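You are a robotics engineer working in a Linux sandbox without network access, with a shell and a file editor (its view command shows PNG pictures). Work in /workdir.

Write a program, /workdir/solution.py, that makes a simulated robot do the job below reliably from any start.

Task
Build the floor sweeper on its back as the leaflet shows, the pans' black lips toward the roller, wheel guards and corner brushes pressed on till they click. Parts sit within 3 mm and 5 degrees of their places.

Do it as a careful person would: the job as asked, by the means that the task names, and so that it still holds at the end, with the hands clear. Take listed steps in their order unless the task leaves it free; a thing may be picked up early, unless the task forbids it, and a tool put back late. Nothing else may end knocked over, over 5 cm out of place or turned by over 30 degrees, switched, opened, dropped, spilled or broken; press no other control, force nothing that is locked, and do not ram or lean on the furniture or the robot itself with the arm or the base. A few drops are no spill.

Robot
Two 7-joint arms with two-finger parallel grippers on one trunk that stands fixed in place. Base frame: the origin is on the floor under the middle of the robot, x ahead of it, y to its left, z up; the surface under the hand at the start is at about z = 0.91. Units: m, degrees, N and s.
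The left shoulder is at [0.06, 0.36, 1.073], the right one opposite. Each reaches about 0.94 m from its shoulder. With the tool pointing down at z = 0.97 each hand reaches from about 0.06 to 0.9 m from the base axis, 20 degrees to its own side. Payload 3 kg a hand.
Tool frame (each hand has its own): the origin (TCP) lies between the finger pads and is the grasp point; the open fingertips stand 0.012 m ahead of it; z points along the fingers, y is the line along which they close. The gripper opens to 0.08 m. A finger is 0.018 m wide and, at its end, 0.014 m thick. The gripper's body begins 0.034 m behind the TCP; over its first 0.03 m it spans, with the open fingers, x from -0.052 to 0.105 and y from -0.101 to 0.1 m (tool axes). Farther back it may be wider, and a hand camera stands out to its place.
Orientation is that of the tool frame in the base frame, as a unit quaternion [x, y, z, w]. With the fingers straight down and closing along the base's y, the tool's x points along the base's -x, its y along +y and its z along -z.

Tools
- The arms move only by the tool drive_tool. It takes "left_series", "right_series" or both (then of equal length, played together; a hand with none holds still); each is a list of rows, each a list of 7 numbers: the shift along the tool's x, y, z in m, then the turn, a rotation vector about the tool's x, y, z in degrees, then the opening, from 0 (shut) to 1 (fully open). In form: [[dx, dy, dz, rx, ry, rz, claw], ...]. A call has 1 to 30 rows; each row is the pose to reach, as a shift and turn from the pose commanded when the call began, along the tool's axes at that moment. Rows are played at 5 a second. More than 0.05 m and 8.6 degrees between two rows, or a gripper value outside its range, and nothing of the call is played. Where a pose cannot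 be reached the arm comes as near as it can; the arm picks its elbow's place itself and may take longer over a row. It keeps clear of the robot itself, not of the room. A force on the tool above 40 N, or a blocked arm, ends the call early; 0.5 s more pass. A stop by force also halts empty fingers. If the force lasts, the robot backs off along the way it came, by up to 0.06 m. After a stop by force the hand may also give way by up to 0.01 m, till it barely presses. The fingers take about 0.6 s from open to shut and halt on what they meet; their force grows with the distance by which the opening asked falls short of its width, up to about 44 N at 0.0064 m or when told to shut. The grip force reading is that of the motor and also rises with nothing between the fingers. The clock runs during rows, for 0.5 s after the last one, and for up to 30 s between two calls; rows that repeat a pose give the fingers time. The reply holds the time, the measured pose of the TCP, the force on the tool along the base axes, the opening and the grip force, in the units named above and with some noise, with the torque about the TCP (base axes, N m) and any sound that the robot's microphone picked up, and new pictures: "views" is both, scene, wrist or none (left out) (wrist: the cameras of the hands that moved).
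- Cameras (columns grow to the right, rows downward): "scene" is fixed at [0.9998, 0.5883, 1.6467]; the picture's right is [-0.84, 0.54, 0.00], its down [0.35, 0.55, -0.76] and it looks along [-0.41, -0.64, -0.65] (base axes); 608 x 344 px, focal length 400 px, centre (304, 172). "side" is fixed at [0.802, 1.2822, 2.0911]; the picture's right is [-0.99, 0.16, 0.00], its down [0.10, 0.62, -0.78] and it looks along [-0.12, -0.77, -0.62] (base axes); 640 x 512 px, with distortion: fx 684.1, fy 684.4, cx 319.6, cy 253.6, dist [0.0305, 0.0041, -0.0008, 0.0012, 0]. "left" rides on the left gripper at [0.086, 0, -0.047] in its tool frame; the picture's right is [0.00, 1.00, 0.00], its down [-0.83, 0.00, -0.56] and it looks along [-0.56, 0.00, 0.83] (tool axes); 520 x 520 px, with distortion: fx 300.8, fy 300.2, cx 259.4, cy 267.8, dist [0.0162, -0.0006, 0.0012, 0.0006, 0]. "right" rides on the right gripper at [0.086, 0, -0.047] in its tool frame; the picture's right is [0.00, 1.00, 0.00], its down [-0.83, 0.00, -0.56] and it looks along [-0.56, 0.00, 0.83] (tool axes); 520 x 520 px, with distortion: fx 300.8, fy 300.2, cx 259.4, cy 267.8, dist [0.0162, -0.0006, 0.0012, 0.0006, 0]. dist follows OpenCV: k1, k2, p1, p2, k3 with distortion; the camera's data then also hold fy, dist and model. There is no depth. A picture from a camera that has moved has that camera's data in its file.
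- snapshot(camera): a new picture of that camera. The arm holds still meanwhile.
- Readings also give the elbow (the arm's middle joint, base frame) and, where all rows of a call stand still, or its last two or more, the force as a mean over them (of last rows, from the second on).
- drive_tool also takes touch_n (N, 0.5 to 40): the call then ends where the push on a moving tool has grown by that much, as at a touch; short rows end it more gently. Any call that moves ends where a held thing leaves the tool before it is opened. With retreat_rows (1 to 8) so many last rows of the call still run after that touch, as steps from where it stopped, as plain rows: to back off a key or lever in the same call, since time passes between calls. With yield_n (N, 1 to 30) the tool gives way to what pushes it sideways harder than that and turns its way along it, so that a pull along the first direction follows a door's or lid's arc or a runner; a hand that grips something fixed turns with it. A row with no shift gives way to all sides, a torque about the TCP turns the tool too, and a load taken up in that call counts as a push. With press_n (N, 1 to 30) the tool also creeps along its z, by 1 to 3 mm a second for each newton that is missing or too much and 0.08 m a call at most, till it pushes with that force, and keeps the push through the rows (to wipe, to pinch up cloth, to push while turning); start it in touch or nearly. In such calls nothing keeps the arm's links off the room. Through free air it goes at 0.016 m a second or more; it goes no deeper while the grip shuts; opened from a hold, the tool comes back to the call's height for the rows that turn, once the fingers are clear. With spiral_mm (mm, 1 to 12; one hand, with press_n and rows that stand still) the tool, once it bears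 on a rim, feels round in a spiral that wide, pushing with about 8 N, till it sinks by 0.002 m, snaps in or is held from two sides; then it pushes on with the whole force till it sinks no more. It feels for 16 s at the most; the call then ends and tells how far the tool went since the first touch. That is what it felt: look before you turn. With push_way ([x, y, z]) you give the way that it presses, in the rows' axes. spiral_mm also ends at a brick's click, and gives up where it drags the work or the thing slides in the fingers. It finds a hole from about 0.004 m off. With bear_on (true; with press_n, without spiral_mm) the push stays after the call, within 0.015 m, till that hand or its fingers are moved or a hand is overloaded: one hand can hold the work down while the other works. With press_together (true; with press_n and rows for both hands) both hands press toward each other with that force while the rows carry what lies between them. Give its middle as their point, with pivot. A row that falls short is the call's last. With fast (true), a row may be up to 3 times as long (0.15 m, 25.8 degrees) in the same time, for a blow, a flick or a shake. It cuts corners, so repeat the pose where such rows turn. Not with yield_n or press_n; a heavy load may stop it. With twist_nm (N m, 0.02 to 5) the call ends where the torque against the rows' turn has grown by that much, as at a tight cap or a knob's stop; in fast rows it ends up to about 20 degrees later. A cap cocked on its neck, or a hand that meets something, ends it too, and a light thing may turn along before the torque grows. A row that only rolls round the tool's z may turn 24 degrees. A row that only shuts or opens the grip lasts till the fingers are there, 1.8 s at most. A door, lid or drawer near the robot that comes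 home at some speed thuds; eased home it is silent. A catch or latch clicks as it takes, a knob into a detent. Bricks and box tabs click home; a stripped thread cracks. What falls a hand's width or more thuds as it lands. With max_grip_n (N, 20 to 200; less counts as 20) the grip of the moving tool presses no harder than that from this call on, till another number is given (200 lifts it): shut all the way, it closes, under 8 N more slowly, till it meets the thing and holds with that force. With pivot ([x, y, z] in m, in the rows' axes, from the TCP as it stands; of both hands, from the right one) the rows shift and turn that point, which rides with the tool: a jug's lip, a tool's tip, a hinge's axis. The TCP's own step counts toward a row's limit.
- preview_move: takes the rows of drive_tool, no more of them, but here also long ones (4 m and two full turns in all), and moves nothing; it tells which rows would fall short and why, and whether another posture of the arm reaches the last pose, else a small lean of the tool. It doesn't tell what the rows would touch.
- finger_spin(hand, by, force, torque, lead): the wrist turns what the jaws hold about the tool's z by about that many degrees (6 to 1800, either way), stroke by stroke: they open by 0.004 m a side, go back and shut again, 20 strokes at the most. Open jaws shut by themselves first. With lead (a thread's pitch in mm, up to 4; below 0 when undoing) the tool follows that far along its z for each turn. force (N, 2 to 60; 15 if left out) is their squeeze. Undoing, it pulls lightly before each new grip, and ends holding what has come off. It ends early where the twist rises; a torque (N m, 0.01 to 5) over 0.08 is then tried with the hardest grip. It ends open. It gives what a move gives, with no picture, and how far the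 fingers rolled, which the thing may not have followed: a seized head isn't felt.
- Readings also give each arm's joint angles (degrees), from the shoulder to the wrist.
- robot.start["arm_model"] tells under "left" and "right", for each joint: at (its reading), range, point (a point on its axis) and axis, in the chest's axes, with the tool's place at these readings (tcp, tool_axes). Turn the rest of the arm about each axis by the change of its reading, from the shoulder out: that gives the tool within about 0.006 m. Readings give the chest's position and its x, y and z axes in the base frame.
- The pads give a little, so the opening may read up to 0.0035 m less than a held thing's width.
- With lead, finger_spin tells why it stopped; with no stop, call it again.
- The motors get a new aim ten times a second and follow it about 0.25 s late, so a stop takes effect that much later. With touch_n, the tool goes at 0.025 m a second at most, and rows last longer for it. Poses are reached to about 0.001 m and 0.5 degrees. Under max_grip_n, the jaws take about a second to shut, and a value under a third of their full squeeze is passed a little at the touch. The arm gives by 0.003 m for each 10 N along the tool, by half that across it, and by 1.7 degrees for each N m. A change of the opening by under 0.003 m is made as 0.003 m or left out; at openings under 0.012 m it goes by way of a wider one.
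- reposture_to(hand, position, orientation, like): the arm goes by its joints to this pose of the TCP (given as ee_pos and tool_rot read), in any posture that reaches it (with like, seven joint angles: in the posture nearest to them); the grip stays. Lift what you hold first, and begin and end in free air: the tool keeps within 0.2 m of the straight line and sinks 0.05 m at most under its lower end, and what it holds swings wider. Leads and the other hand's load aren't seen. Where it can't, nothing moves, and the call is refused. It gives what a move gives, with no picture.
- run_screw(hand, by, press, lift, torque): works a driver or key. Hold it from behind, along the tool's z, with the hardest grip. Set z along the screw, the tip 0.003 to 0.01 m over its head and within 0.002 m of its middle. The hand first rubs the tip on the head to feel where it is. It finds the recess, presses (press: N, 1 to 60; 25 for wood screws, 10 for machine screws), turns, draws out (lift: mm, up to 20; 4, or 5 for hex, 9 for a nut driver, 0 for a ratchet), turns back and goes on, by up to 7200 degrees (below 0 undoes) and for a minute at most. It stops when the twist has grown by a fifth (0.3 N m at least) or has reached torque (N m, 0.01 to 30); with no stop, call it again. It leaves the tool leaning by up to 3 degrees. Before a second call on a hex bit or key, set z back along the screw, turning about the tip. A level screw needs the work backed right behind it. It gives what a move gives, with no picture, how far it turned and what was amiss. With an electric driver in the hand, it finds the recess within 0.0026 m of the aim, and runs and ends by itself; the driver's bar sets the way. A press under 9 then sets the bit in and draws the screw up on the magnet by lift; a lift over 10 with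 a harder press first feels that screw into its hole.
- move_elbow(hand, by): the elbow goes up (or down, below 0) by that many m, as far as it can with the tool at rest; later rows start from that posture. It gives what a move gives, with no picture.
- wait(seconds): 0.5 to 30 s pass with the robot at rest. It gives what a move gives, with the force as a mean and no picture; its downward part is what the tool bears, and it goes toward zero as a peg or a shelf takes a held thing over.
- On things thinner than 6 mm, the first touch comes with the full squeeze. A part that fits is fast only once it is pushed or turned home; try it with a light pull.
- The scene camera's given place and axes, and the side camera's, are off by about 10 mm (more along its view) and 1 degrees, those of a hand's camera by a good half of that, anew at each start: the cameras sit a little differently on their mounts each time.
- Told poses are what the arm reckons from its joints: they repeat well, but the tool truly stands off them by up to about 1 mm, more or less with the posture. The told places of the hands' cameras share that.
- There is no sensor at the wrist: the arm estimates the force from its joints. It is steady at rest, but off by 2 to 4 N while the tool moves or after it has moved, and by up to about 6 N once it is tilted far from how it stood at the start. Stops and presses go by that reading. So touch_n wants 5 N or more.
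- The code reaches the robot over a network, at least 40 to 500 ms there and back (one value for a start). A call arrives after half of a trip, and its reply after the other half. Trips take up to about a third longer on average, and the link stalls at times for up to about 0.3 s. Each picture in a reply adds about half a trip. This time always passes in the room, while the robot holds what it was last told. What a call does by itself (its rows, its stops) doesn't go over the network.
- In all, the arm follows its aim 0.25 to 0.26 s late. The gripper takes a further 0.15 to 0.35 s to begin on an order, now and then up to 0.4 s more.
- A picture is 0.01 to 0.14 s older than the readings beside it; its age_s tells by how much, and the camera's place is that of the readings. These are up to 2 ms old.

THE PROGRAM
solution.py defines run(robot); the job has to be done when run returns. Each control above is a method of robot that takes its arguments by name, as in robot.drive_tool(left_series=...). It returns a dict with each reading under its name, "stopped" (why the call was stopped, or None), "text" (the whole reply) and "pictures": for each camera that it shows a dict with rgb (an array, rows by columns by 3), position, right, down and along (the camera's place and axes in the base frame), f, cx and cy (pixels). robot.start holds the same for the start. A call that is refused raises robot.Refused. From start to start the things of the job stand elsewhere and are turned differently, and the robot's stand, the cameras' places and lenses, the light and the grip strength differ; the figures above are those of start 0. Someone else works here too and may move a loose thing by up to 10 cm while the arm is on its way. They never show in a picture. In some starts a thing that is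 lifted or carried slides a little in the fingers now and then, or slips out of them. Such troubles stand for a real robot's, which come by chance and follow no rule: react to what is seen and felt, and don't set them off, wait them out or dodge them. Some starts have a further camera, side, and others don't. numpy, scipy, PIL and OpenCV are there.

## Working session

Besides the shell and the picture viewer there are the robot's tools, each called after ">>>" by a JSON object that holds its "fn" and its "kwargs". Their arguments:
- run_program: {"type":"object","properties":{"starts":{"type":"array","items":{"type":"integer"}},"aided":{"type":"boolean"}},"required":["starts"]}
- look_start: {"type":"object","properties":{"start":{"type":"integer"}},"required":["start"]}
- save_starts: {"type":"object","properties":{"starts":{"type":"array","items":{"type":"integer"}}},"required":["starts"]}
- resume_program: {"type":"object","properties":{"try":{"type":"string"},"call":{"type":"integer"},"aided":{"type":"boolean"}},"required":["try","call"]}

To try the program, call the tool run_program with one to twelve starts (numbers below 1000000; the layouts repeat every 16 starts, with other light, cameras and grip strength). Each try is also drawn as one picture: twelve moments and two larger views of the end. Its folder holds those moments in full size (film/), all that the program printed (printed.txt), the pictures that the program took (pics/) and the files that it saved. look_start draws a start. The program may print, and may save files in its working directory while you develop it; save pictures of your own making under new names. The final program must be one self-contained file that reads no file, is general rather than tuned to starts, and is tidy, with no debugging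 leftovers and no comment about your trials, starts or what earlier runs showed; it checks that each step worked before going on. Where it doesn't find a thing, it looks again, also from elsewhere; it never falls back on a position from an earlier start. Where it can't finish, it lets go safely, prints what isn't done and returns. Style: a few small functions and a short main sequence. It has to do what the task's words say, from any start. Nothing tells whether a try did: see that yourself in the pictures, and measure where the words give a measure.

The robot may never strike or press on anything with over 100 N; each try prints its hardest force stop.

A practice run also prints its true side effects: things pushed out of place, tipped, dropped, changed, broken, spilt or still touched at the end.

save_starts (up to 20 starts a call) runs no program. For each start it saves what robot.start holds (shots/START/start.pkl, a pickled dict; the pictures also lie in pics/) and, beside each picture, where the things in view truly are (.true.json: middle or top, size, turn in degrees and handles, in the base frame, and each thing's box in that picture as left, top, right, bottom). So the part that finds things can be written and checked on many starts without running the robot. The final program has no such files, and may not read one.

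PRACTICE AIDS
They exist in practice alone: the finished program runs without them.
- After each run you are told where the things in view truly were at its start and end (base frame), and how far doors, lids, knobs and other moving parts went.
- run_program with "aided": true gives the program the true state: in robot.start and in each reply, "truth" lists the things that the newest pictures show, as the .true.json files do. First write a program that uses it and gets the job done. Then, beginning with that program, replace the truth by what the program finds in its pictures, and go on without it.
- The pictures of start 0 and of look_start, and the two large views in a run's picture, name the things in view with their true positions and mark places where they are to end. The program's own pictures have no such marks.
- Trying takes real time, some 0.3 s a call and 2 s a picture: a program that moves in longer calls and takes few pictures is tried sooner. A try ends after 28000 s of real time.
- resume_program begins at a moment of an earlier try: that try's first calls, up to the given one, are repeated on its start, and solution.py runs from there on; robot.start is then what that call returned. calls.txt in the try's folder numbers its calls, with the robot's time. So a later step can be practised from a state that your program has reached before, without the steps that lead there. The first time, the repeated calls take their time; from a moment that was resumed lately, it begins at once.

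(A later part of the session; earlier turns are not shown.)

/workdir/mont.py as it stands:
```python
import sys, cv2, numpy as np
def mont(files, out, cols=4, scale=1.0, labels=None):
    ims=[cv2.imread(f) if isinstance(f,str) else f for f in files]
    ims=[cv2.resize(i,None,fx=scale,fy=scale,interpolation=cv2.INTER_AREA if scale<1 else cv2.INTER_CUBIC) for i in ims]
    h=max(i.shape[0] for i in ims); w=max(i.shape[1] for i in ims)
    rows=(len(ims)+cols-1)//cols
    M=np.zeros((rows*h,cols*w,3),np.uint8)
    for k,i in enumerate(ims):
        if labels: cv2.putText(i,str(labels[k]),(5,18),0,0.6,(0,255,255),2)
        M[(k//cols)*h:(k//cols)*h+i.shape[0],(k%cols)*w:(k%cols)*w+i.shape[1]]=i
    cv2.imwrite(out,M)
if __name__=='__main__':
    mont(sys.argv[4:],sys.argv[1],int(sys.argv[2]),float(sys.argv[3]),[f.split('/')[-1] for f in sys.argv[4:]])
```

```bash
cd /workdir && cat src/g_fallen.py src/h_work.py
```

```text
# ---------------------------------------------------------------- parts that have fallen

# How a fallen part can lie: its turns about the upright, its pitches, the sets of rolls between which it topples,
# and the roll from which it surely settles the right way up.
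Tumble = namedtuple("Tumble", "yaws pitches rolls steady")
TUMBLES = {
    "comb": Tumble(up_to(42, 3), up_to(42, 3), [[-30, 0, 30], [90], [180], [270]], 40),
    "roller": Tumble(up_to(60, 4), up_to(32, 4), [[0]], 180),
    "pan": Tumble(up_to(40, 4), up_to(32, 4), [up_to(30, 7.5), [80, 90, 100], [145, 160], [205, 220], [260, 270, 280]], 35),
    "wheel": Tumble(range(0, 360, 15), [0], [[0], [20, 30, 40], [50, 58, 66], [75, 85]], 0),
    "guard": Tumble(up_to(40, 4), up_to(40, 8), [up_to(20, 4)], 45),
    "brush": Tumble(range(0, 360, 15), [0], [[0, 12, 24], [65, 77, 90], [135, 150], [170]], 25),
}
ASKEW = (4, 4, 4, 6, 4, 4)
AROUND = grid(x=up_to(3, 3), y=up_to(9, 1.5), z=up_to(6, 2), pitch=up_to(3, 3), yaw=up_to(4, 2))


def points_of(kind):
    """Points on a part's edges, from its middle; and that middle."""
    points = np.vstack([rows for solid in SHAPES[kind] for rows in (solid.corners, solid.edges[:, :3])])
    middle = (points.min(0) + points.max(0)) / 2
    return points - middle, middle


def below(part):
    return moved(part.pose, points_of(part.kind)[1]) * (1, 1, 0) + (0, 0, COUNTER_Z)


def roll_of(pose):
    return heading((pose[2, 2], pose[2, 1]))


def is_level(pose):
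    return pose[2, 2] > 0.9995


def is_toppled(part):
    return part.kind not in ("roller", "guard") and abs(roll_of(part.pose)) > 35


def resting(relief, kind, spots, turns):
    """For each spot on the counter, the pose in which a part lies lowest over it with one of these turns."""
    points, middle = points_of(kind)
    points = (points - 2 * MM * np.sign(points))[::len(points) // 120 + 1]
    heights = np.array([relief.rest(spots, moved(pose, points)) for pose in turns])
    poses = turns[heights.argmin(0)]
    poses[:, :3, 3] = spots + np.outer(heights.min(0) + 2 * MM, (0, 0, 1))
    return poses @ shift(*-middle)


def likely_rests(views, relief, part, centre, rolls):
    """A few different poses round a spot, with these rolls, in which the views seem to show a part."""
    tumble, steps, found = TUMBLES[part.kind], grid(x=up_to(54, 3), y=up_to(54, 3))[:, :3, 3], []
    spots = centre + steps[np.linalg.norm(steps, axis=1) < 0.055]
    for yaw in heading(part.pose[:3, 0]) + np.array(tumble.yaws):
        turns = np.array([turn(z=yaw) @ turn(y=pitch) @ turn(x=roll) for pitch in tumble.pitches for roll in rolls])
        trials = resting(relief, part.kind, spots, turns)
        usual = shift(*centre + (0, 0, 0.03)) @ turns[len(turns) // 2] @ shift(*-points_of(part.kind)[1])
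        merits = sum(rate(view, SHAPES[part.kind], usual, trials, count=80)[0] for view in views)
        found += [(merits[k], trials[k]) for k in np.argsort(-merits)[:30]]
    note("coarse", rolls, found)
    rests = []
    for _, pose in sorted(found, key=first, reverse=True):
        if len(rests) < 6 and all(np.linalg.norm(gap(part.kind, pose, other), axis=1).max() > 0.009 for other in rests):
            rests.append(pose)
    return rests


def find_fallen(bench, views, part, centre):
    """The best fit of a part in a free seat, or in any way in which it could lie round a spot."""
    kind, relief, others, soft = part.kind, bench.ground(), bench.solids(), [copy.copy(view) for view in views]
    for view in soft:
        view.image = blurred(view.image, 1.5)

    def fitted(guess, doubt, windows):
        pose, score = fit(views, SHAPES[kind], guess, doubt_of(kind, doubt), others, windows)
        return Fit(pose, score * min(sum(shown(view, kind, pose) for view in views) / 2, 1))

    def credit(found):
        """A fit's score, with more for lying upright and level, above all for a part that has never been lifted."""
        return found.score * (1 + 0.08 * found.pose[2, 2] + (0.05 if part.lifted else 0.4) * is_level(found.pose))

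    guesses = [pose for rolls in TUMBLES[kind].rolls for pose in likely_rests(soft, relief, part, centre, rolls)]
    guesses += [bench.housing.pose @ seat for seat in free_seats(bench, kind)]
    fits = [fitted(guess, FLAT if is_level(guess) else ASKEW, (8, 5, 3, 2)) for guess in guesses]
    best = max(fits, key=credit)
    for _ in range(2 if kind != "brush" and best.score > 0.25 else 0):
        trials = best.pose @ AROUND
        merits = sum(rate(view, SHAPES[kind], best.pose, trials, others, 80)[0] for view in views)
        best = max(best, fitted(trials[merits.argmax()], ASKEW, (5, 3, 2)), key=credit)
    note("fallen", bench, views, part, centre, [best] + fits)
    return best


def closings(part):
    """Directions in a fallen part's frame along which the fingers may close on it, and their costs."""
    if KINDS[part.kind].ends is LONG:
        return [(across, 0) for across in np.eye(3)[1:]]
    axis = np.eye(3)[1 if part.kind == "wheel" else 2]
    return ([(turn(*axis * a)[:3, 0], abs(a) / 25) for a in up_to(50, 25)]
            + [(turn(z=a)[:3, 0] @ part.pose[:3, :3], 4) for a in range(0, 180, 30)])


def rescues(part):
    """Ways to hold a part as it lies, as (width, the tool's poses in its frame, their costs)."""
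    (points, middle), is_long = points_of(part.kind), KINDS[part.kind].ends is LONG
    ways = np.array(list(itertools.product((0, 40, -40) if is_long else (0,), (0, 3, 6), up_to(30, 5), (0, 180))))
    for across, cost in closings(part):
        frame, along, width = shift(*middle), unit(np.cross(across, part.pose[2, :3])), np.ptp(points @ across) / MM
        frame[:3, :3] = np.column_stack([along, across, np.cross(along, across)])
        height = (points @ frame[:3, 2]).max() + 3 * MM if is_long else 0
        poses = np.array([frame @ shift(x * MM, 0, height + z * MM) @ turn(y=lean) @ turn(z=end) @ DOWN
                          for x, z, lean, end in ways])
        slant = abs(ways[:, 2]) / 10 if is_long else np.degrees(np.arccos(np.clip(-poses[:, 2, 2], -1, 1))) / 5
        camera_under = poses[:, 2, 0] < -0.3
        if opening_for(width) <= OPEN:
            yield width, poses, cost + abs(ways[:, 0]) / 40 + ways[:, 1] / 4 + slant + 4 * camera_under


def plan_rescue(bench, part):
    """The best arm and grasp to take a part that cannot go to a seat from where it lies."""
    best, relief = NO_PLAN, bench.relief(part)
    for (width, holds, costs), arm in itertools.product(rescues(part), bench.arms):
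        poses = part.pose @ holds
        costs = costs + staleness(part, arm, poses) + 0.7 * (arm is not bench.active)
        cost, index = easiest(arm, poses, costs, best.cost, jaws_skin(opening_for(width)), relief)
        if cost < best.cost:
            best = Plan(cost, arm, part, width, np.eye(4), holds[index])
    return best


def plan_release(bench, arm):
    """A pose for the held part over a free spot of the counter, as upright and as low as the hand allows."""
    part, relief, hand = arm.load, bench.relief(), np.vstack([HAND_SKIN, jaws_skin(round(arm.width, 3))])
    (points, middle), best = points_of(part.kind), (np.inf, arm.origin)
    rolls = [roll for roll in up_to(100, 10) if abs(roll) < 0.8 * abs(roll_of(arm.origin))] + [roll_of(arm.origin)]
    ground = grid(x=up_to(points[:, 0].max() / MM + 10, 6), y=up_to(points[:, 1].max() / MM + 20, 6))[:, :3, 3]
    for place, yaw in itertools.product(bench.housing.pose @ grid(x=up_to(270, 30), y=range(-50, 220, 20)), range(0, 360, 30)):
        place = place @ turn(z=yaw)
        cost = np.linalg.norm(at(place) - below(part)) / 0.1 + min(-relief.room(place, ground)[1] / MM, 5)
        for left in rolls if cost < best[0] else ():
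            pose = place @ turn(x=left) @ shift(*-middle)
            tool = pose @ inverse(arm.held)
            rise = shift(z=max(5 * MM - relief.room(tool, hand)[1], -relief.room(pose, points + middle)[0]))
            drop = moved(rise @ pose, points + middle)[:, 2].min() - COUNTER_Z
            total = cost + drop / (8 * MM) + (arm.wrist(rise @ tool)[1] / 100) ** 2
            total += (left / 40) ** 2 + 8 * ramp(abs(left) - TUMBLES[part.kind].steady, 0, 20)
            if total < best[0] and tool[2, 2] < -0.5 and arm.reaches(rise @ tool) and arm.reaches(raised(arm, rise @ tool)):
                best = total, rise @ pose
    return best[1]


# ---------------------------------------------------------------- keeping track of things

# Trials and doubts for a held part that has stayed, slid or pivoted in the fingers.
SLIPS = [(grid(x=up_to(3, 1), y=up_to(1.5, 0.75)), (1.5, 1, 0.3, 0.2, 0.2, 0.4)),
         (grid(y=(-1, 0, 1), z=range(-18, 4)), (1, 0.7, 1, 0.2, 0.5, 0.4)),
         (grid(x=(-2, 0, 2), y=(-1, 0, 1), z=np.arange(-12, 5, 1.5), pitch=range(-14, 15)), (1, 0.7, 1, 0.2, 1, 0.4))]
ASTRAY = grid(x=up_to(8, 2), y=up_to(8, 2), z=range(0, 14, 2), pitch=up_to(6, 3))


def sight(bench, view, thing, doubt, trials=None):
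    """Fits a thing where it is thought to be, and also from trial poses round there."""
    shape, doubt, others = SHAPES[thing.kind], doubt_of(thing.kind, doubt), bench.solids(thing)
    if trials is None:
        return fit([view], shape, thing.pose, doubt, others)
    return hunt(view, shape, thing.pose, trials, doubt, others)


def relocate(bench, part, pose):
    """Notes a loose part's new pose; the roller takes its cradle along."""
    for cradle in bench.all("cradle") if part.kind == "roller" else []:
        if apart(cradle.pose, part.pose) < 0.035:
            cradle.pose = pose @ inverse(part.pose) @ cradle.pose
    part.pose = pose


def locate(bench, view, part):
    """Measures a loose part anew. Returns how far it is from where it was thought to be."""
    askew = part.fell and not is_level(part.pose)
    found = sight(bench, view, part, *((SNUG, part.pose @ CLOSE) if askew else (FLAT, part.pose @ NEARBY)))
    distance = np.linalg.norm(gap(part.kind, found.pose, part.pose), axis=1).max()
    if not (found.score > 0.35 if distance < 4 * MM else is_there(part.kind, found, 0.1)):
        raise Trouble(f"the {part.kind} is not where it was")
    relocate(bench, part, found.pose)
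    return distance


def follow_housing(bench, view):
    """Corrects the housing's pose by a close view. Returns whether it is about where it was."""
    found = sight(bench, view, bench.housing, FLAT)
    there = found.score > 0.35 and apart(found.pose, bench.housing.pose) < 5 * MM
    if there:
        bench.set_housing(found.pose)
    return there


def find_housing(bench):
    """Looks for the housing from above, wherever it may have been pushed. Returns the view."""
    known = bench.housing.pose
    for arm, turns in itertools.product(bench.by_turn(), ((0, 40, -40), (90, -90, 60, -60))):
        for view in bench.inspect(arm, moved(known, (0, 0, 0.03)), turns) if arm is bench.active or not bench.active.load else []:
            fits = []
            for guess in (known, search([view], MARKS["housing"], known, (0.3, 0.3), up_to(30, 2), 1, 4 * MM)[0][1]):
                bench.set_housing(guess)
                fits.append(sight(bench, view, bench.housing, FLAT, guess @ NEARBY))
            found = max(fits, key=lambda found: found.score)
            there = found.score > (0.4 if apart(found.pose, known) < 4 * MM else 0.55)
            bench.set_housing(found.pose if there else known)
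            if there:
                return view
    raise Trouble("the housing is not to be seen")


def along_pads(change):
    """As much of a change in the tool's frame as shut fingers allow."""
    return from_steps(to_steps(change) * (1, 0, 1, 0, 1, 0))


def check_hold(bench, arm, view):
    """Notes if the held part has slid or swung in the fingers."""
    part = arm.load
    if not arm.holds():
        raise Trouble(f"the {part.kind} is not between the fingers")
    if part.kind == "roller":  # from so near its bristles give no outline, so it is seated by touch
        return
    level = shift(*at(view.tool)) @ turn(z=heading(view.tool[:3, 1]) - 90)
    fits = [sight(bench, view, part, doubt, level @ moves @ inverse(level) @ part.pose)
            for moves, doubt in SLIPS[:3 if KINDS[part.kind].ends is LONG else 2]]
    rises = np.array([gap(part.kind, found.pose, part.pose)[:, 2] for found in fits]) / MM
    surprises = 0.06 * ramp(abs(rises.mean(1)), 1, 2) + 0.2 * ramp(np.ptp(rises, axis=1), 3, 12)
    found, rise, _ = max(zip(fits, rises, surprises), key=lambda entry: entry[0].score - entry[2])
    if found.score > 0.4 and rise.min() < -1.5:
        note("SLID", inverse(part.pose) @ found.pose)
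        arm.held = along_pads(inverse(view.tool) @ found.pose @ inverse(arm.held)) @ arm.held
        part.pose = view.tool @ arm.held


def is_home(bench, kind, pose, seat):
    """Whether a part that was seen at a pose is in a seat, as nearly as a picture tells."""
    x, y, z = abs(gap(kind, pose, bench.housing.pose @ seat) @ bench.housing.pose[:3, :3]).max(0) / MM
    return max(x, y) < 3.5 and z < 4 + 2 * KINDS[kind].clicks


def judge(bench, view, part):
    """Where a view shows a part that should be in its seat, and whether it is there."""
    found = sight(bench, view, part, SNUG)
    if found.score < 0.35 or KINDS[part.kind].ends is LONG:
        astray = sight(bench, view, part, (2, 2, 2, 1, 2, 2), part.pose @ ASTRAY)
        found = astray if astray.score > max(found.score + 0.15, 0.5) else found
    there = found.score > 0.3 and is_home(bench, part.kind, found.pose, part.seat)
    note("seat", part.kind, round(float(found.score), 2), there)
    return found, there


def check_seat(bench, arm, part):
    """Looks whether a part that was let go is in its seat, from other sides if in doubt. If not, it is loose again."""
    fits = []
    for turns in (None, (0, 40, -40), (70, -70, 100, -100)):
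        for view in [arm.look()] if turns is None else bench.inspect(arm, at(part.pose), turns):
            if not follow_housing(bench, view):
                find_housing(bench)
            found, there = judge(bench, view, part)
            if there:
                return
            fits.append(found)
    part.pose, part.seat = max(fits, key=lambda found: found.score).pose, None
    raise Trouble(f"the {part.kind} is not in its place")


# ---------------------------------------------------------------- taking and fitting parts

# Ways into a tight seat, one end first and then against that wall: x, y, z in mm and a tilt in degrees.
ENTRIES = {"comb": [(-3, 0, 47, 4), (-3, 0, 38, 4), (1.5, 0, 37, 4), (1.5, 0, 31, 0), (0, 0, 27, 0)],
           "roller": [(-2.5, 0, 18, 3), (-2.5, 0, 10, 3), (2.5, 0, 9, 3), (2.5, 0, 4, 0), (0, 0, 3, 0)],
           "pan": [(-3, -2, 47, 4), (-3, -2, 38, 4), (1.5, -2, 37, 4), (1.5, -2, 31, 0), (0, -2, 28, 0),
                   (0, 1.3, 22, 0), (0, 1, 7, 0)]}


def hovering(arm, pose):
    return arm.drawn_to(pose @ shift(z=-HOVER))


def taking(way):
    """The tool's pose that takes the part where it now lies."""
< truncated lines 288-298 >
...ench.travel(arm, hovering(arm, taking(way)))
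    for _ in range(3):
        distance = locate(bench, arm.look(), part)
        if not arm.reaches(taking(way)) or hazard(taking(way), jaws_skin(arm.opening), bench.relief(part)) == np.inf:
            return False
        arm.move(hovering(arm, taking(way)))
        if distance < 5 * MM:
            break
    stopped = arm.move(taking(way), pace=0.005, touch_n=8)
    note("reached", inverse(taking(way)) @ arm.pose, bool(stopped))
    if stopped and apart(arm.pose, taking(way)) > 2 * MM:
        arm.move(hovering(arm, taking(way)), pace=0.015)
        raise Trouble(f"the hand did not get down to the {part.kind}: {stopped}")
    return True


def push_aside(bench, way):
    """Moves a part on the counter by closing the fingers gently on it."""
    arm, before = way.arm, way.part.pose
    arm.move(arm.aim, max_grip_n=40)
    arm.grip(0)
    arm.grip(opening_for(way.width))
    arm.move(hovering(arm, arm.aim), pace=0.015, max_grip_n=200)
    relocate(bench, way.part, shift(*at(before @ way.twin)[:2]) @ turn(z=way.nudge.skew) @ shift(*-at(before)[:2]) @ before)


def lift(bench, way):
    """Grips a part and lifts it clear."""
    arm, part, goal = way.arm, way.part, taking(way)
    arm.grip(0)
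    note("gripped", part.kind, arm.width, arm.reply[arm.side + "_grip_force"], inverse(goal) @ arm.pose)
    arm.load, arm.span, arm.origin, part.lifted = part, way.width, goal @ inverse(way.grasp), True
    arm.held = along_pads(inverse(arm.pose) @ goal) @ inverse(way.grasp)
    if not arm.holds():
        raise Trouble(f"the fingers missed the {part.kind}")
    free = arm.drawn_to(shift(z=0.015) @ goal)
    stopped = arm.play(arm.path(goal, free, pace=0.005) + arm.path(free, raised(arm, free), pace=0.015))
    if stopped:
        raise Trouble(f"lifting the {part.kind} was stopped: {stopped}")
    check_hold(bench, arm, arm.look())


def lower(arm, target, entry=()):
    """Lowers the held part toward a target until it touches, in rows short enough to do so gently."""
    side = min((1, -1), key=lambda side: arm.wrist(target @ turn(y=4 * side) @ inverse(arm.held))[0])
    stops = [target @ shift(side * x * MM, y * MM, z * MM) @ turn(y=side * tilt) for x, y, z, tilt in entry]
    stops = stops or [shift(z=(KINDS[arm.load.kind].depth + 6) * MM) @ target]
    stops = [pose @ inverse(arm.held) for pose in (*stops, shift(z=-3 * MM) @ target)]
    above = arm.drawn_to(shift(z=max(at(arm.aim)[2] - at(stops[0])[2], 0)) @ stops[0])
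    arm.move(above)
    arm.play(arm.path(above, stops[0], pace=0.005) + arm.path(*stops, pace=0.002), touch_n=7)
    note("down", inverse(target) @ arm.pose @ arm.held, arm.reply[arm.side + "_contact_force"], arm.reply[arm.side + "_torque"])


def insert(arm, target, entry):
    """Lowers the held part into a seat, feeling for the way in if it lands on a rim. Returns whether it is down."""
    def heights():
        return gap(arm.load.kind, arm.pose @ arm.held, target)[:, 2]

    spec, before = KINDS[arm.load.kind], np.inf
    lower(arm, target, entry)
    while arm.holds() and (3 + 1.3 * spec.clicks) * MM < heights().max() < before - 2 * MM and np.ptp(heights()) < 7 * MM:
        before = heights().max()
        arm.press(8, spiral_mm=4)
        note("spiral", inverse(target) @ arm.pose @ arm.held, arm.width)
    return heights().max() < spec.perch * MM


def let_go(arm):
    arm.load = None
    arm.grip(opening_for(arm.span))
    arm.move(hovering(arm, arm.aim), pace=0.015)


def carry(bench, way):
    """Brings the held part over its target, and measures it and the housing once more."""
    arm = way.arm
    for again in (True, False):
        bench.travel(arm, raised(arm, bench.housing.pose @ way.target @ inverse(arm.held)))
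        view = arm.look()
        check_hold(bench, arm, view)
        if follow_housing(bench, view):
            break
        if again:
            find_housing(bench)


def set_down(bench, way):
    """Lays the held part on a ledge."""
    carry(bench, way)
    way.part.pose = bench.housing.pose @ way.target
    lower(way.arm, way.part.pose)
    let_go(way.arm)


def set_upright(bench, arm):
    """Lets the held part go over a free spot, turned so that it may settle the right way up."""
    part, pose = arm.load, plan_release(bench, arm)
    note("release", inverse(bench.housing.pose) @ pose, inverse(bench.housing.pose) @ pose @ inverse(arm.held))
    bench.travel(arm, raised(arm, pose @ inverse(arm.held)))
    lower(arm, pose)
    part.pose = pose
    let_go(arm)
    raise Trouble(f"the {part.kind} had to be laid down anew")


def build_in(bench, way, seat):
    """Fits the held part into its seat and lets go."""
    arm, part = way.arm, way.part
    arm.heard = ""
    for attempt in range(3):
        carry(bench, way)
        if insert(arm, bench.housing.pose @ way.target, ENTRIES.get(part.kind, ()) if attempt < 2 else ()):
            let_go(arm)
            part.seat, part.pose, part.clicked = seat, bench.housing.pose @ seat, "snap" in arm.heard
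            return check_seat(bench, arm, part)
    raise Trouble(f"the {part.kind} does not go in")


def plan_touch(bench, part, offsets, yaws, leans):
    """An arm, and a pose at which its shut fingertips just touch a part's top."""
    height, relief = max(solid.corners[:, 2].max() for solid in SHAPES[part.kind]), bench.relief(part)
    ways = np.array(list(itertools.product(offsets, yaws, leans)))
    poses = np.array([stance(moved(part.pose, (x * MM, 0, height)), heading(part.pose[:3, 0]) + yaw, (0, lean, 0))
                      @ shift(np.sign(lean) * 7 * MM, 0, -12 * MM) for x, yaw, lean in ways])
    costs = abs(ways[:, 2]) / 5
    (cost, index), arm = min(((easiest(arm, poses, costs + 3 * (arm is not bench.active), np.inf, jaws_skin(0.0), relief), arm)
                              for arm in bench.arms), key=first)
    if cost == np.inf:
        raise Trouble(f"no hand gets at the {part.kind}")
    return arm, poses[index]


def touch(bench, arm, pose):
    """Sets the shut fingertips down at a pose. Returns whether they met something there."""
    bench.use(arm)
    arm.opening, arm.heard = 0, ""
    bench.travel(arm, arm.drawn_to(shift(z=0.015) @ pose))
    stopped = arm.move(shift(z=-4 * MM) @ pose, pace=0.002, touch_n=6)
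    note("top", arm.side, pose, inverse(pose) @ arm.pose, bool(stopped))
    return bool(stopped)


def take_off(arm):
    arm.move(arm.drawn_to(shift(z=0.018) @ arm.aim), pace=0.005)


def click_home(bench, part):
    """Presses on a part's top with the shut fingertips until it clicks."""
    arm, pose = plan_touch(bench, part, [0], range(0, 360, 30), up_to(30, 10))
    touch(bench, arm, pose)
    for force in (22, 26, 30):
        if "snap" not in arm.heard:
            arm.press(force)
            note("pressed", force, inverse(pose) @ arm.pose, arm.reply[arm.side + "_contact_force"])
    take_off(arm)
    part.clicked = "snap" in arm.heard
    if not part.clicked:
        part.seat = None
        bench.mislay(part)
        raise Trouble(f"the {part.kind} does not click")


def plan_slide(bench, arm, pose, part):
    """The free way over the counter, for a part under the fingertips at a pose, that leads nearest to the robot."""
    relief, ground, points = bench.relief(part), bench.ground(part), np.add(*points_of(part.kind))
    for angle in sorted(up_to(75, 15), key=abs):
        slide = moved(turn(z=angle), unit(at(pose) * (1, 1, 0)) * -0.045)
        if all(arm.reaches(step @ pose) and hazard(step @ pose, jaws_skin(0.0), relief) < np.inf
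               and ground.room(step @ part.pose, points)[0] > -5 * MM for step in (shift(*slide * k / 4) for k in (1, 2, 3, 4))):
            return slide
    raise Trouble(f"the {part.kind} is hemmed in")


def draw_nearer(bench, part):
    """Slides a part that no hand can grip toward the robot, under the shut fingertips."""
    arm, pose = plan_touch(bench, part, KINDS[part.kind].offsets, range(0, 360, 10), up_to(55, 5))
    slide = plan_slide(bench, arm, pose, part)
    note("slide", arm.side, inverse(part.pose) @ pose, slide.round(3))
    if touch(bench, arm, pose):
        arm.press(6, slide)
        note("slid", inverse(pose) @ arm.pose, arm.reply[arm.side + "_contact_force"])
        part.pose = shift(*slide / 2) @ part.pose
    take_off(arm)


# ---------------------------------------------------------------- the job

FARTHER = [moved(turn(z=a), (reach, 0, 0)) for reach, count in ((0.085, 6), (0.16, 12)) for a in range(0, 360, 360 // count)]


def put_back(bench):
    """Returns what the hand still holds to where it was taken from."""
    arm = bench.active
    if arm.holds():
        bench.travel(arm, raised(arm, arm.origin @ inverse(arm.held)))
        lower(arm, arm.origin)
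    if arm.load:
        arm.load.pose = arm.origin if arm.holds() else arm.pose @ arm.held
        bench.mislay(arm.load)
        let_go(arm)


def review(bench, views):
    """Checks the loose things that the views show."""
    for thing in [thing for thing in bench.things if thing.seat is None and thing.kind in (*KINDS, *HOLDERS)]:
        if not thing.fell and max(shown(view, thing.kind, thing.pose) for view in views) > 0.8:
            seen = measure(views, thing.kind, thing.pose, FLAT, bench.solids(thing))
            note("review", thing.kind, seen.score, inverse(thing.pose) @ seen.pose)
            if is_there(thing.kind, seen):
                thing.pose = seen.pose
            else:
                bench.mislay(thing)


def look_round(bench, spot):
    """Views of a spot from several sides."""
    views = []
    for arm in bench.by_turn():
        for turns in ((0, 20, -20), (80, 60, 40), (160, 130, -130), (-80, -60, -40)) if len(views) < 3 else ():
            views += bench.inspect(arm, spot + (0, 0, 0.02), turns, (0, -10, 10, 20, 30))
    return views


def retrieve(bench, views, part, centre, margin=0.0):
    """Puts a part that went astray back on the bench, if the views show it round a spot."""
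    views = sorted(views, key=lambda view: -worth(view, part.kind, shift(*centre - below(part)) @ part.pose))[:4]
    found = find_fallen(bench, views, part, centre)
    if is_there(part.kind, found, margin):
        part.seat = next((seat for seat in free_seats(bench, part.kind) if is_home(bench, part.kind, found.pose, seat)), None)
        part.pose, part.fell, part.clicked = found.pose, True, False
        bench.astray.remove(part)
        bench.things.append(part)
        bench.set_housing(bench.housing.pose)


def look_again(bench, kind, mishaps):
    """Frees the hand and looks for the parts of a kind that went astray: where they were last, then all over."""
    put_back(bench)
    views = [find_housing(bench)]
    for part in [part for part in bench.astray if part.kind == kind][:missing(bench, kind)]:
        views += look_round(bench, below(part))
        review(bench, views)
        retrieve(bench, views, part, below(part))
    take_stock(bench, views)
    if missing(bench, kind):
        for arm in bench.by_turn():
            views += look_over(bench, arm, (0, 40, -40) if mishaps % 2 else (60, -60, 30, -30))
        review(bench, views)
        take_stock(bench, views)
    for part in [part for part in bench.astray if part.kind == kind]:
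        for step in FARTHER[:6 if kind in ("comb", "pan", "guard") else None]:
            if missing(bench, kind) and part in bench.astray:
                retrieve(bench, views, part, below(part) + step, 0.1)
    bench.astray = [part for part in bench.astray if part.kind != kind]
    note("views", bench, views)


def unfinished(bench):
    """The kinds of parts that are not all built in, in the leaflet's order."""
    return [kind for kind, spec in KINDS.items()
            if free_seats(bench, kind) or spec.clicks and not all(part.clicked for part in bench.all(kind))]


def choose(bench, kind):
    """The next move for a kind of part. One that has fallen comes first, as it may lie in the way."""
    loose = [part for part in bench.all(kind) if part.seat is None]
    if not loose:
        raise Trouble(f"no {kind} is to be seen")
    loose = [part for part in loose if part.fell] or loose
    way = NO_PLAN if any(map(is_toppled, loose)) else plan_fitting(bench, loose)
    if way is NO_PLAN:
        way = min((plan_rescue(bench, part) for part in loose), key=first)
    return way._replace(part=loose[0]) if way is NO_PLAN else way


def handle(bench, way):
    """Carries out a plan, or for want of one draws the part nearer."""
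    if way.arm is None:
        if not is_toppled(way.part):
            draw_nearer(bench, way.part)
        raise Trouble(f"the {way.part.kind} could not be gripped where it lay")
    way.part.tried.append((way.arm, taking(way)))
    if not reach_for(bench, way):
        return None
    if way.nudge != NO_NUDGE:
        return push_aside(bench, way)
    lift(bench, way)
    if way.target is None:
        return set_upright(bench, way.arm)
    seat = next((seat for seat in KINDS[way.part.kind].seats if apart(seat, way.target) < MM), None)
    return set_down(bench, way) if seat is None else build_in(bench, way, seat)


def do_step(bench, kind):
    """Presses home a part that waits for it, or else fits the next one or moves it to where it can be fitted from."""
    for part in bench.all(kind):
        if KINDS[kind].clicks and part.seat is not None and not part.clicked:
            click_home(bench, part)
            return
    way = choose(bench, kind)
    note("plan", kind, way.arm and way.arm.side, way.cost, way.width, way.twin, way.grasp, way.target, way.nudge)
    try:
        handle(bench, way)
    except (Trouble, bench.robot.Refused):
        if bench.active.load is None:
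            bench.mislay(way.part)
        raise


def build(bench):
    """Works through the steps, with a new look round after each mishap; gives up if they go on for one part."""
    mishaps, sure = Counter(), True
    for _ in range(120):
        if not unfinished(bench):
            break
        kind = unfinished(bench)[0]
        step = kind, len(free_seats(bench, kind))
        if mishaps[step] > 9:
            break
        try:
            if sure:
                do_step(bench, kind)
            else:
                look_again(bench, kind, mishaps[step])
            sure = True
        except (Trouble, bench.robot.Refused) as trouble:
            print("looking again:", trouble)
            note("TROUBLE", str(trouble), inverse(bench.housing.pose) @ bench.active.pose, bench.active.width)
            mishaps[step], sure = mishaps[step] + 1, False


def withdraw(bench):
    put_back(bench)
    bench.travel(bench.active, bench.active.parked())


def run(robot):
    bench = Bench(robot)
    for stage in (survey, build, withdraw):
        try:
            stage(bench)
        except (Trouble, robot.Refused) as trouble:
            print("stopped:", trouble)
    print("not done: " + ", ".join(unfinished(bench)) if unfinished(bench) else "the sweeper is built")
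```

```bash
cd /workdir && cd runs/035_start171/pics && ls *.png | tr '\n' ' ' | tail -c 1500; echo; python3 ../../../mont.py /tmp/m171.png 4 0.75 $(ls *.png | awk -F_ '$1>=232 && $1<=292' | head -16)
```

```text
 028_left.png 030_left.png 033_left.png 036_left.png 038_left.png 040_left.png 043_left.png 046_left.png 048_left.png 055_right.png 058_right.png 062_right.png 066_right.png 069_right.png 071_right.png 074_right.png 076_right.png 079_right.png 081_right.png 083_right.png 088_left.png 094_left.png 098_left.png 105_left.png 107_left.png 110_left.png 115_left.png 119_left.png 125_left.png 128_left.png 133_left.png 137_left.png 144_left.png 147_left.png 153_left.png 156_left.png 163_left.png 165_left.png 171_left.png 174_left.png 181_left.png 183_left.png 188_left.png 192_left.png 199_left.png 201_left.png 207_left.png 209_left.png 215_left.png 217_left.png 222_left.png 224_left.png 230_left.png 232_left.png 237_left.png 241_left.png 246_left.png 253_left.png 259_left.png 264_left.png 266_left.png 269_left.png 272_left.png 274_left.png 277_left.png 279_left.png 281_left.png 283_left.png 286_left.png 288_left.png 293_right.png 300_right.png 302_right.png 304_right.png 307_right.png 310_right.png 312_right.png 315_right.png 317_right.png 319_right.png 321_right.png 324_right.png 329_left.png 331_left.png 333_left.png 335_left.png 338_left.png 340_left.png 343_left.png 350_left.png 352_left.png 354_left.png 357_left.png 359_left.png 362_left.png 369_left.png 371_left.png 373_left.png 376_left.png 378_left.png 381_left.png 383_left.png 385_left.png 387_left.png 390_left.png 392_left.png 400_right.png 407_right.png 409_right.png 411_right.png 413_right.png 416_right.png 419_right.png 
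```

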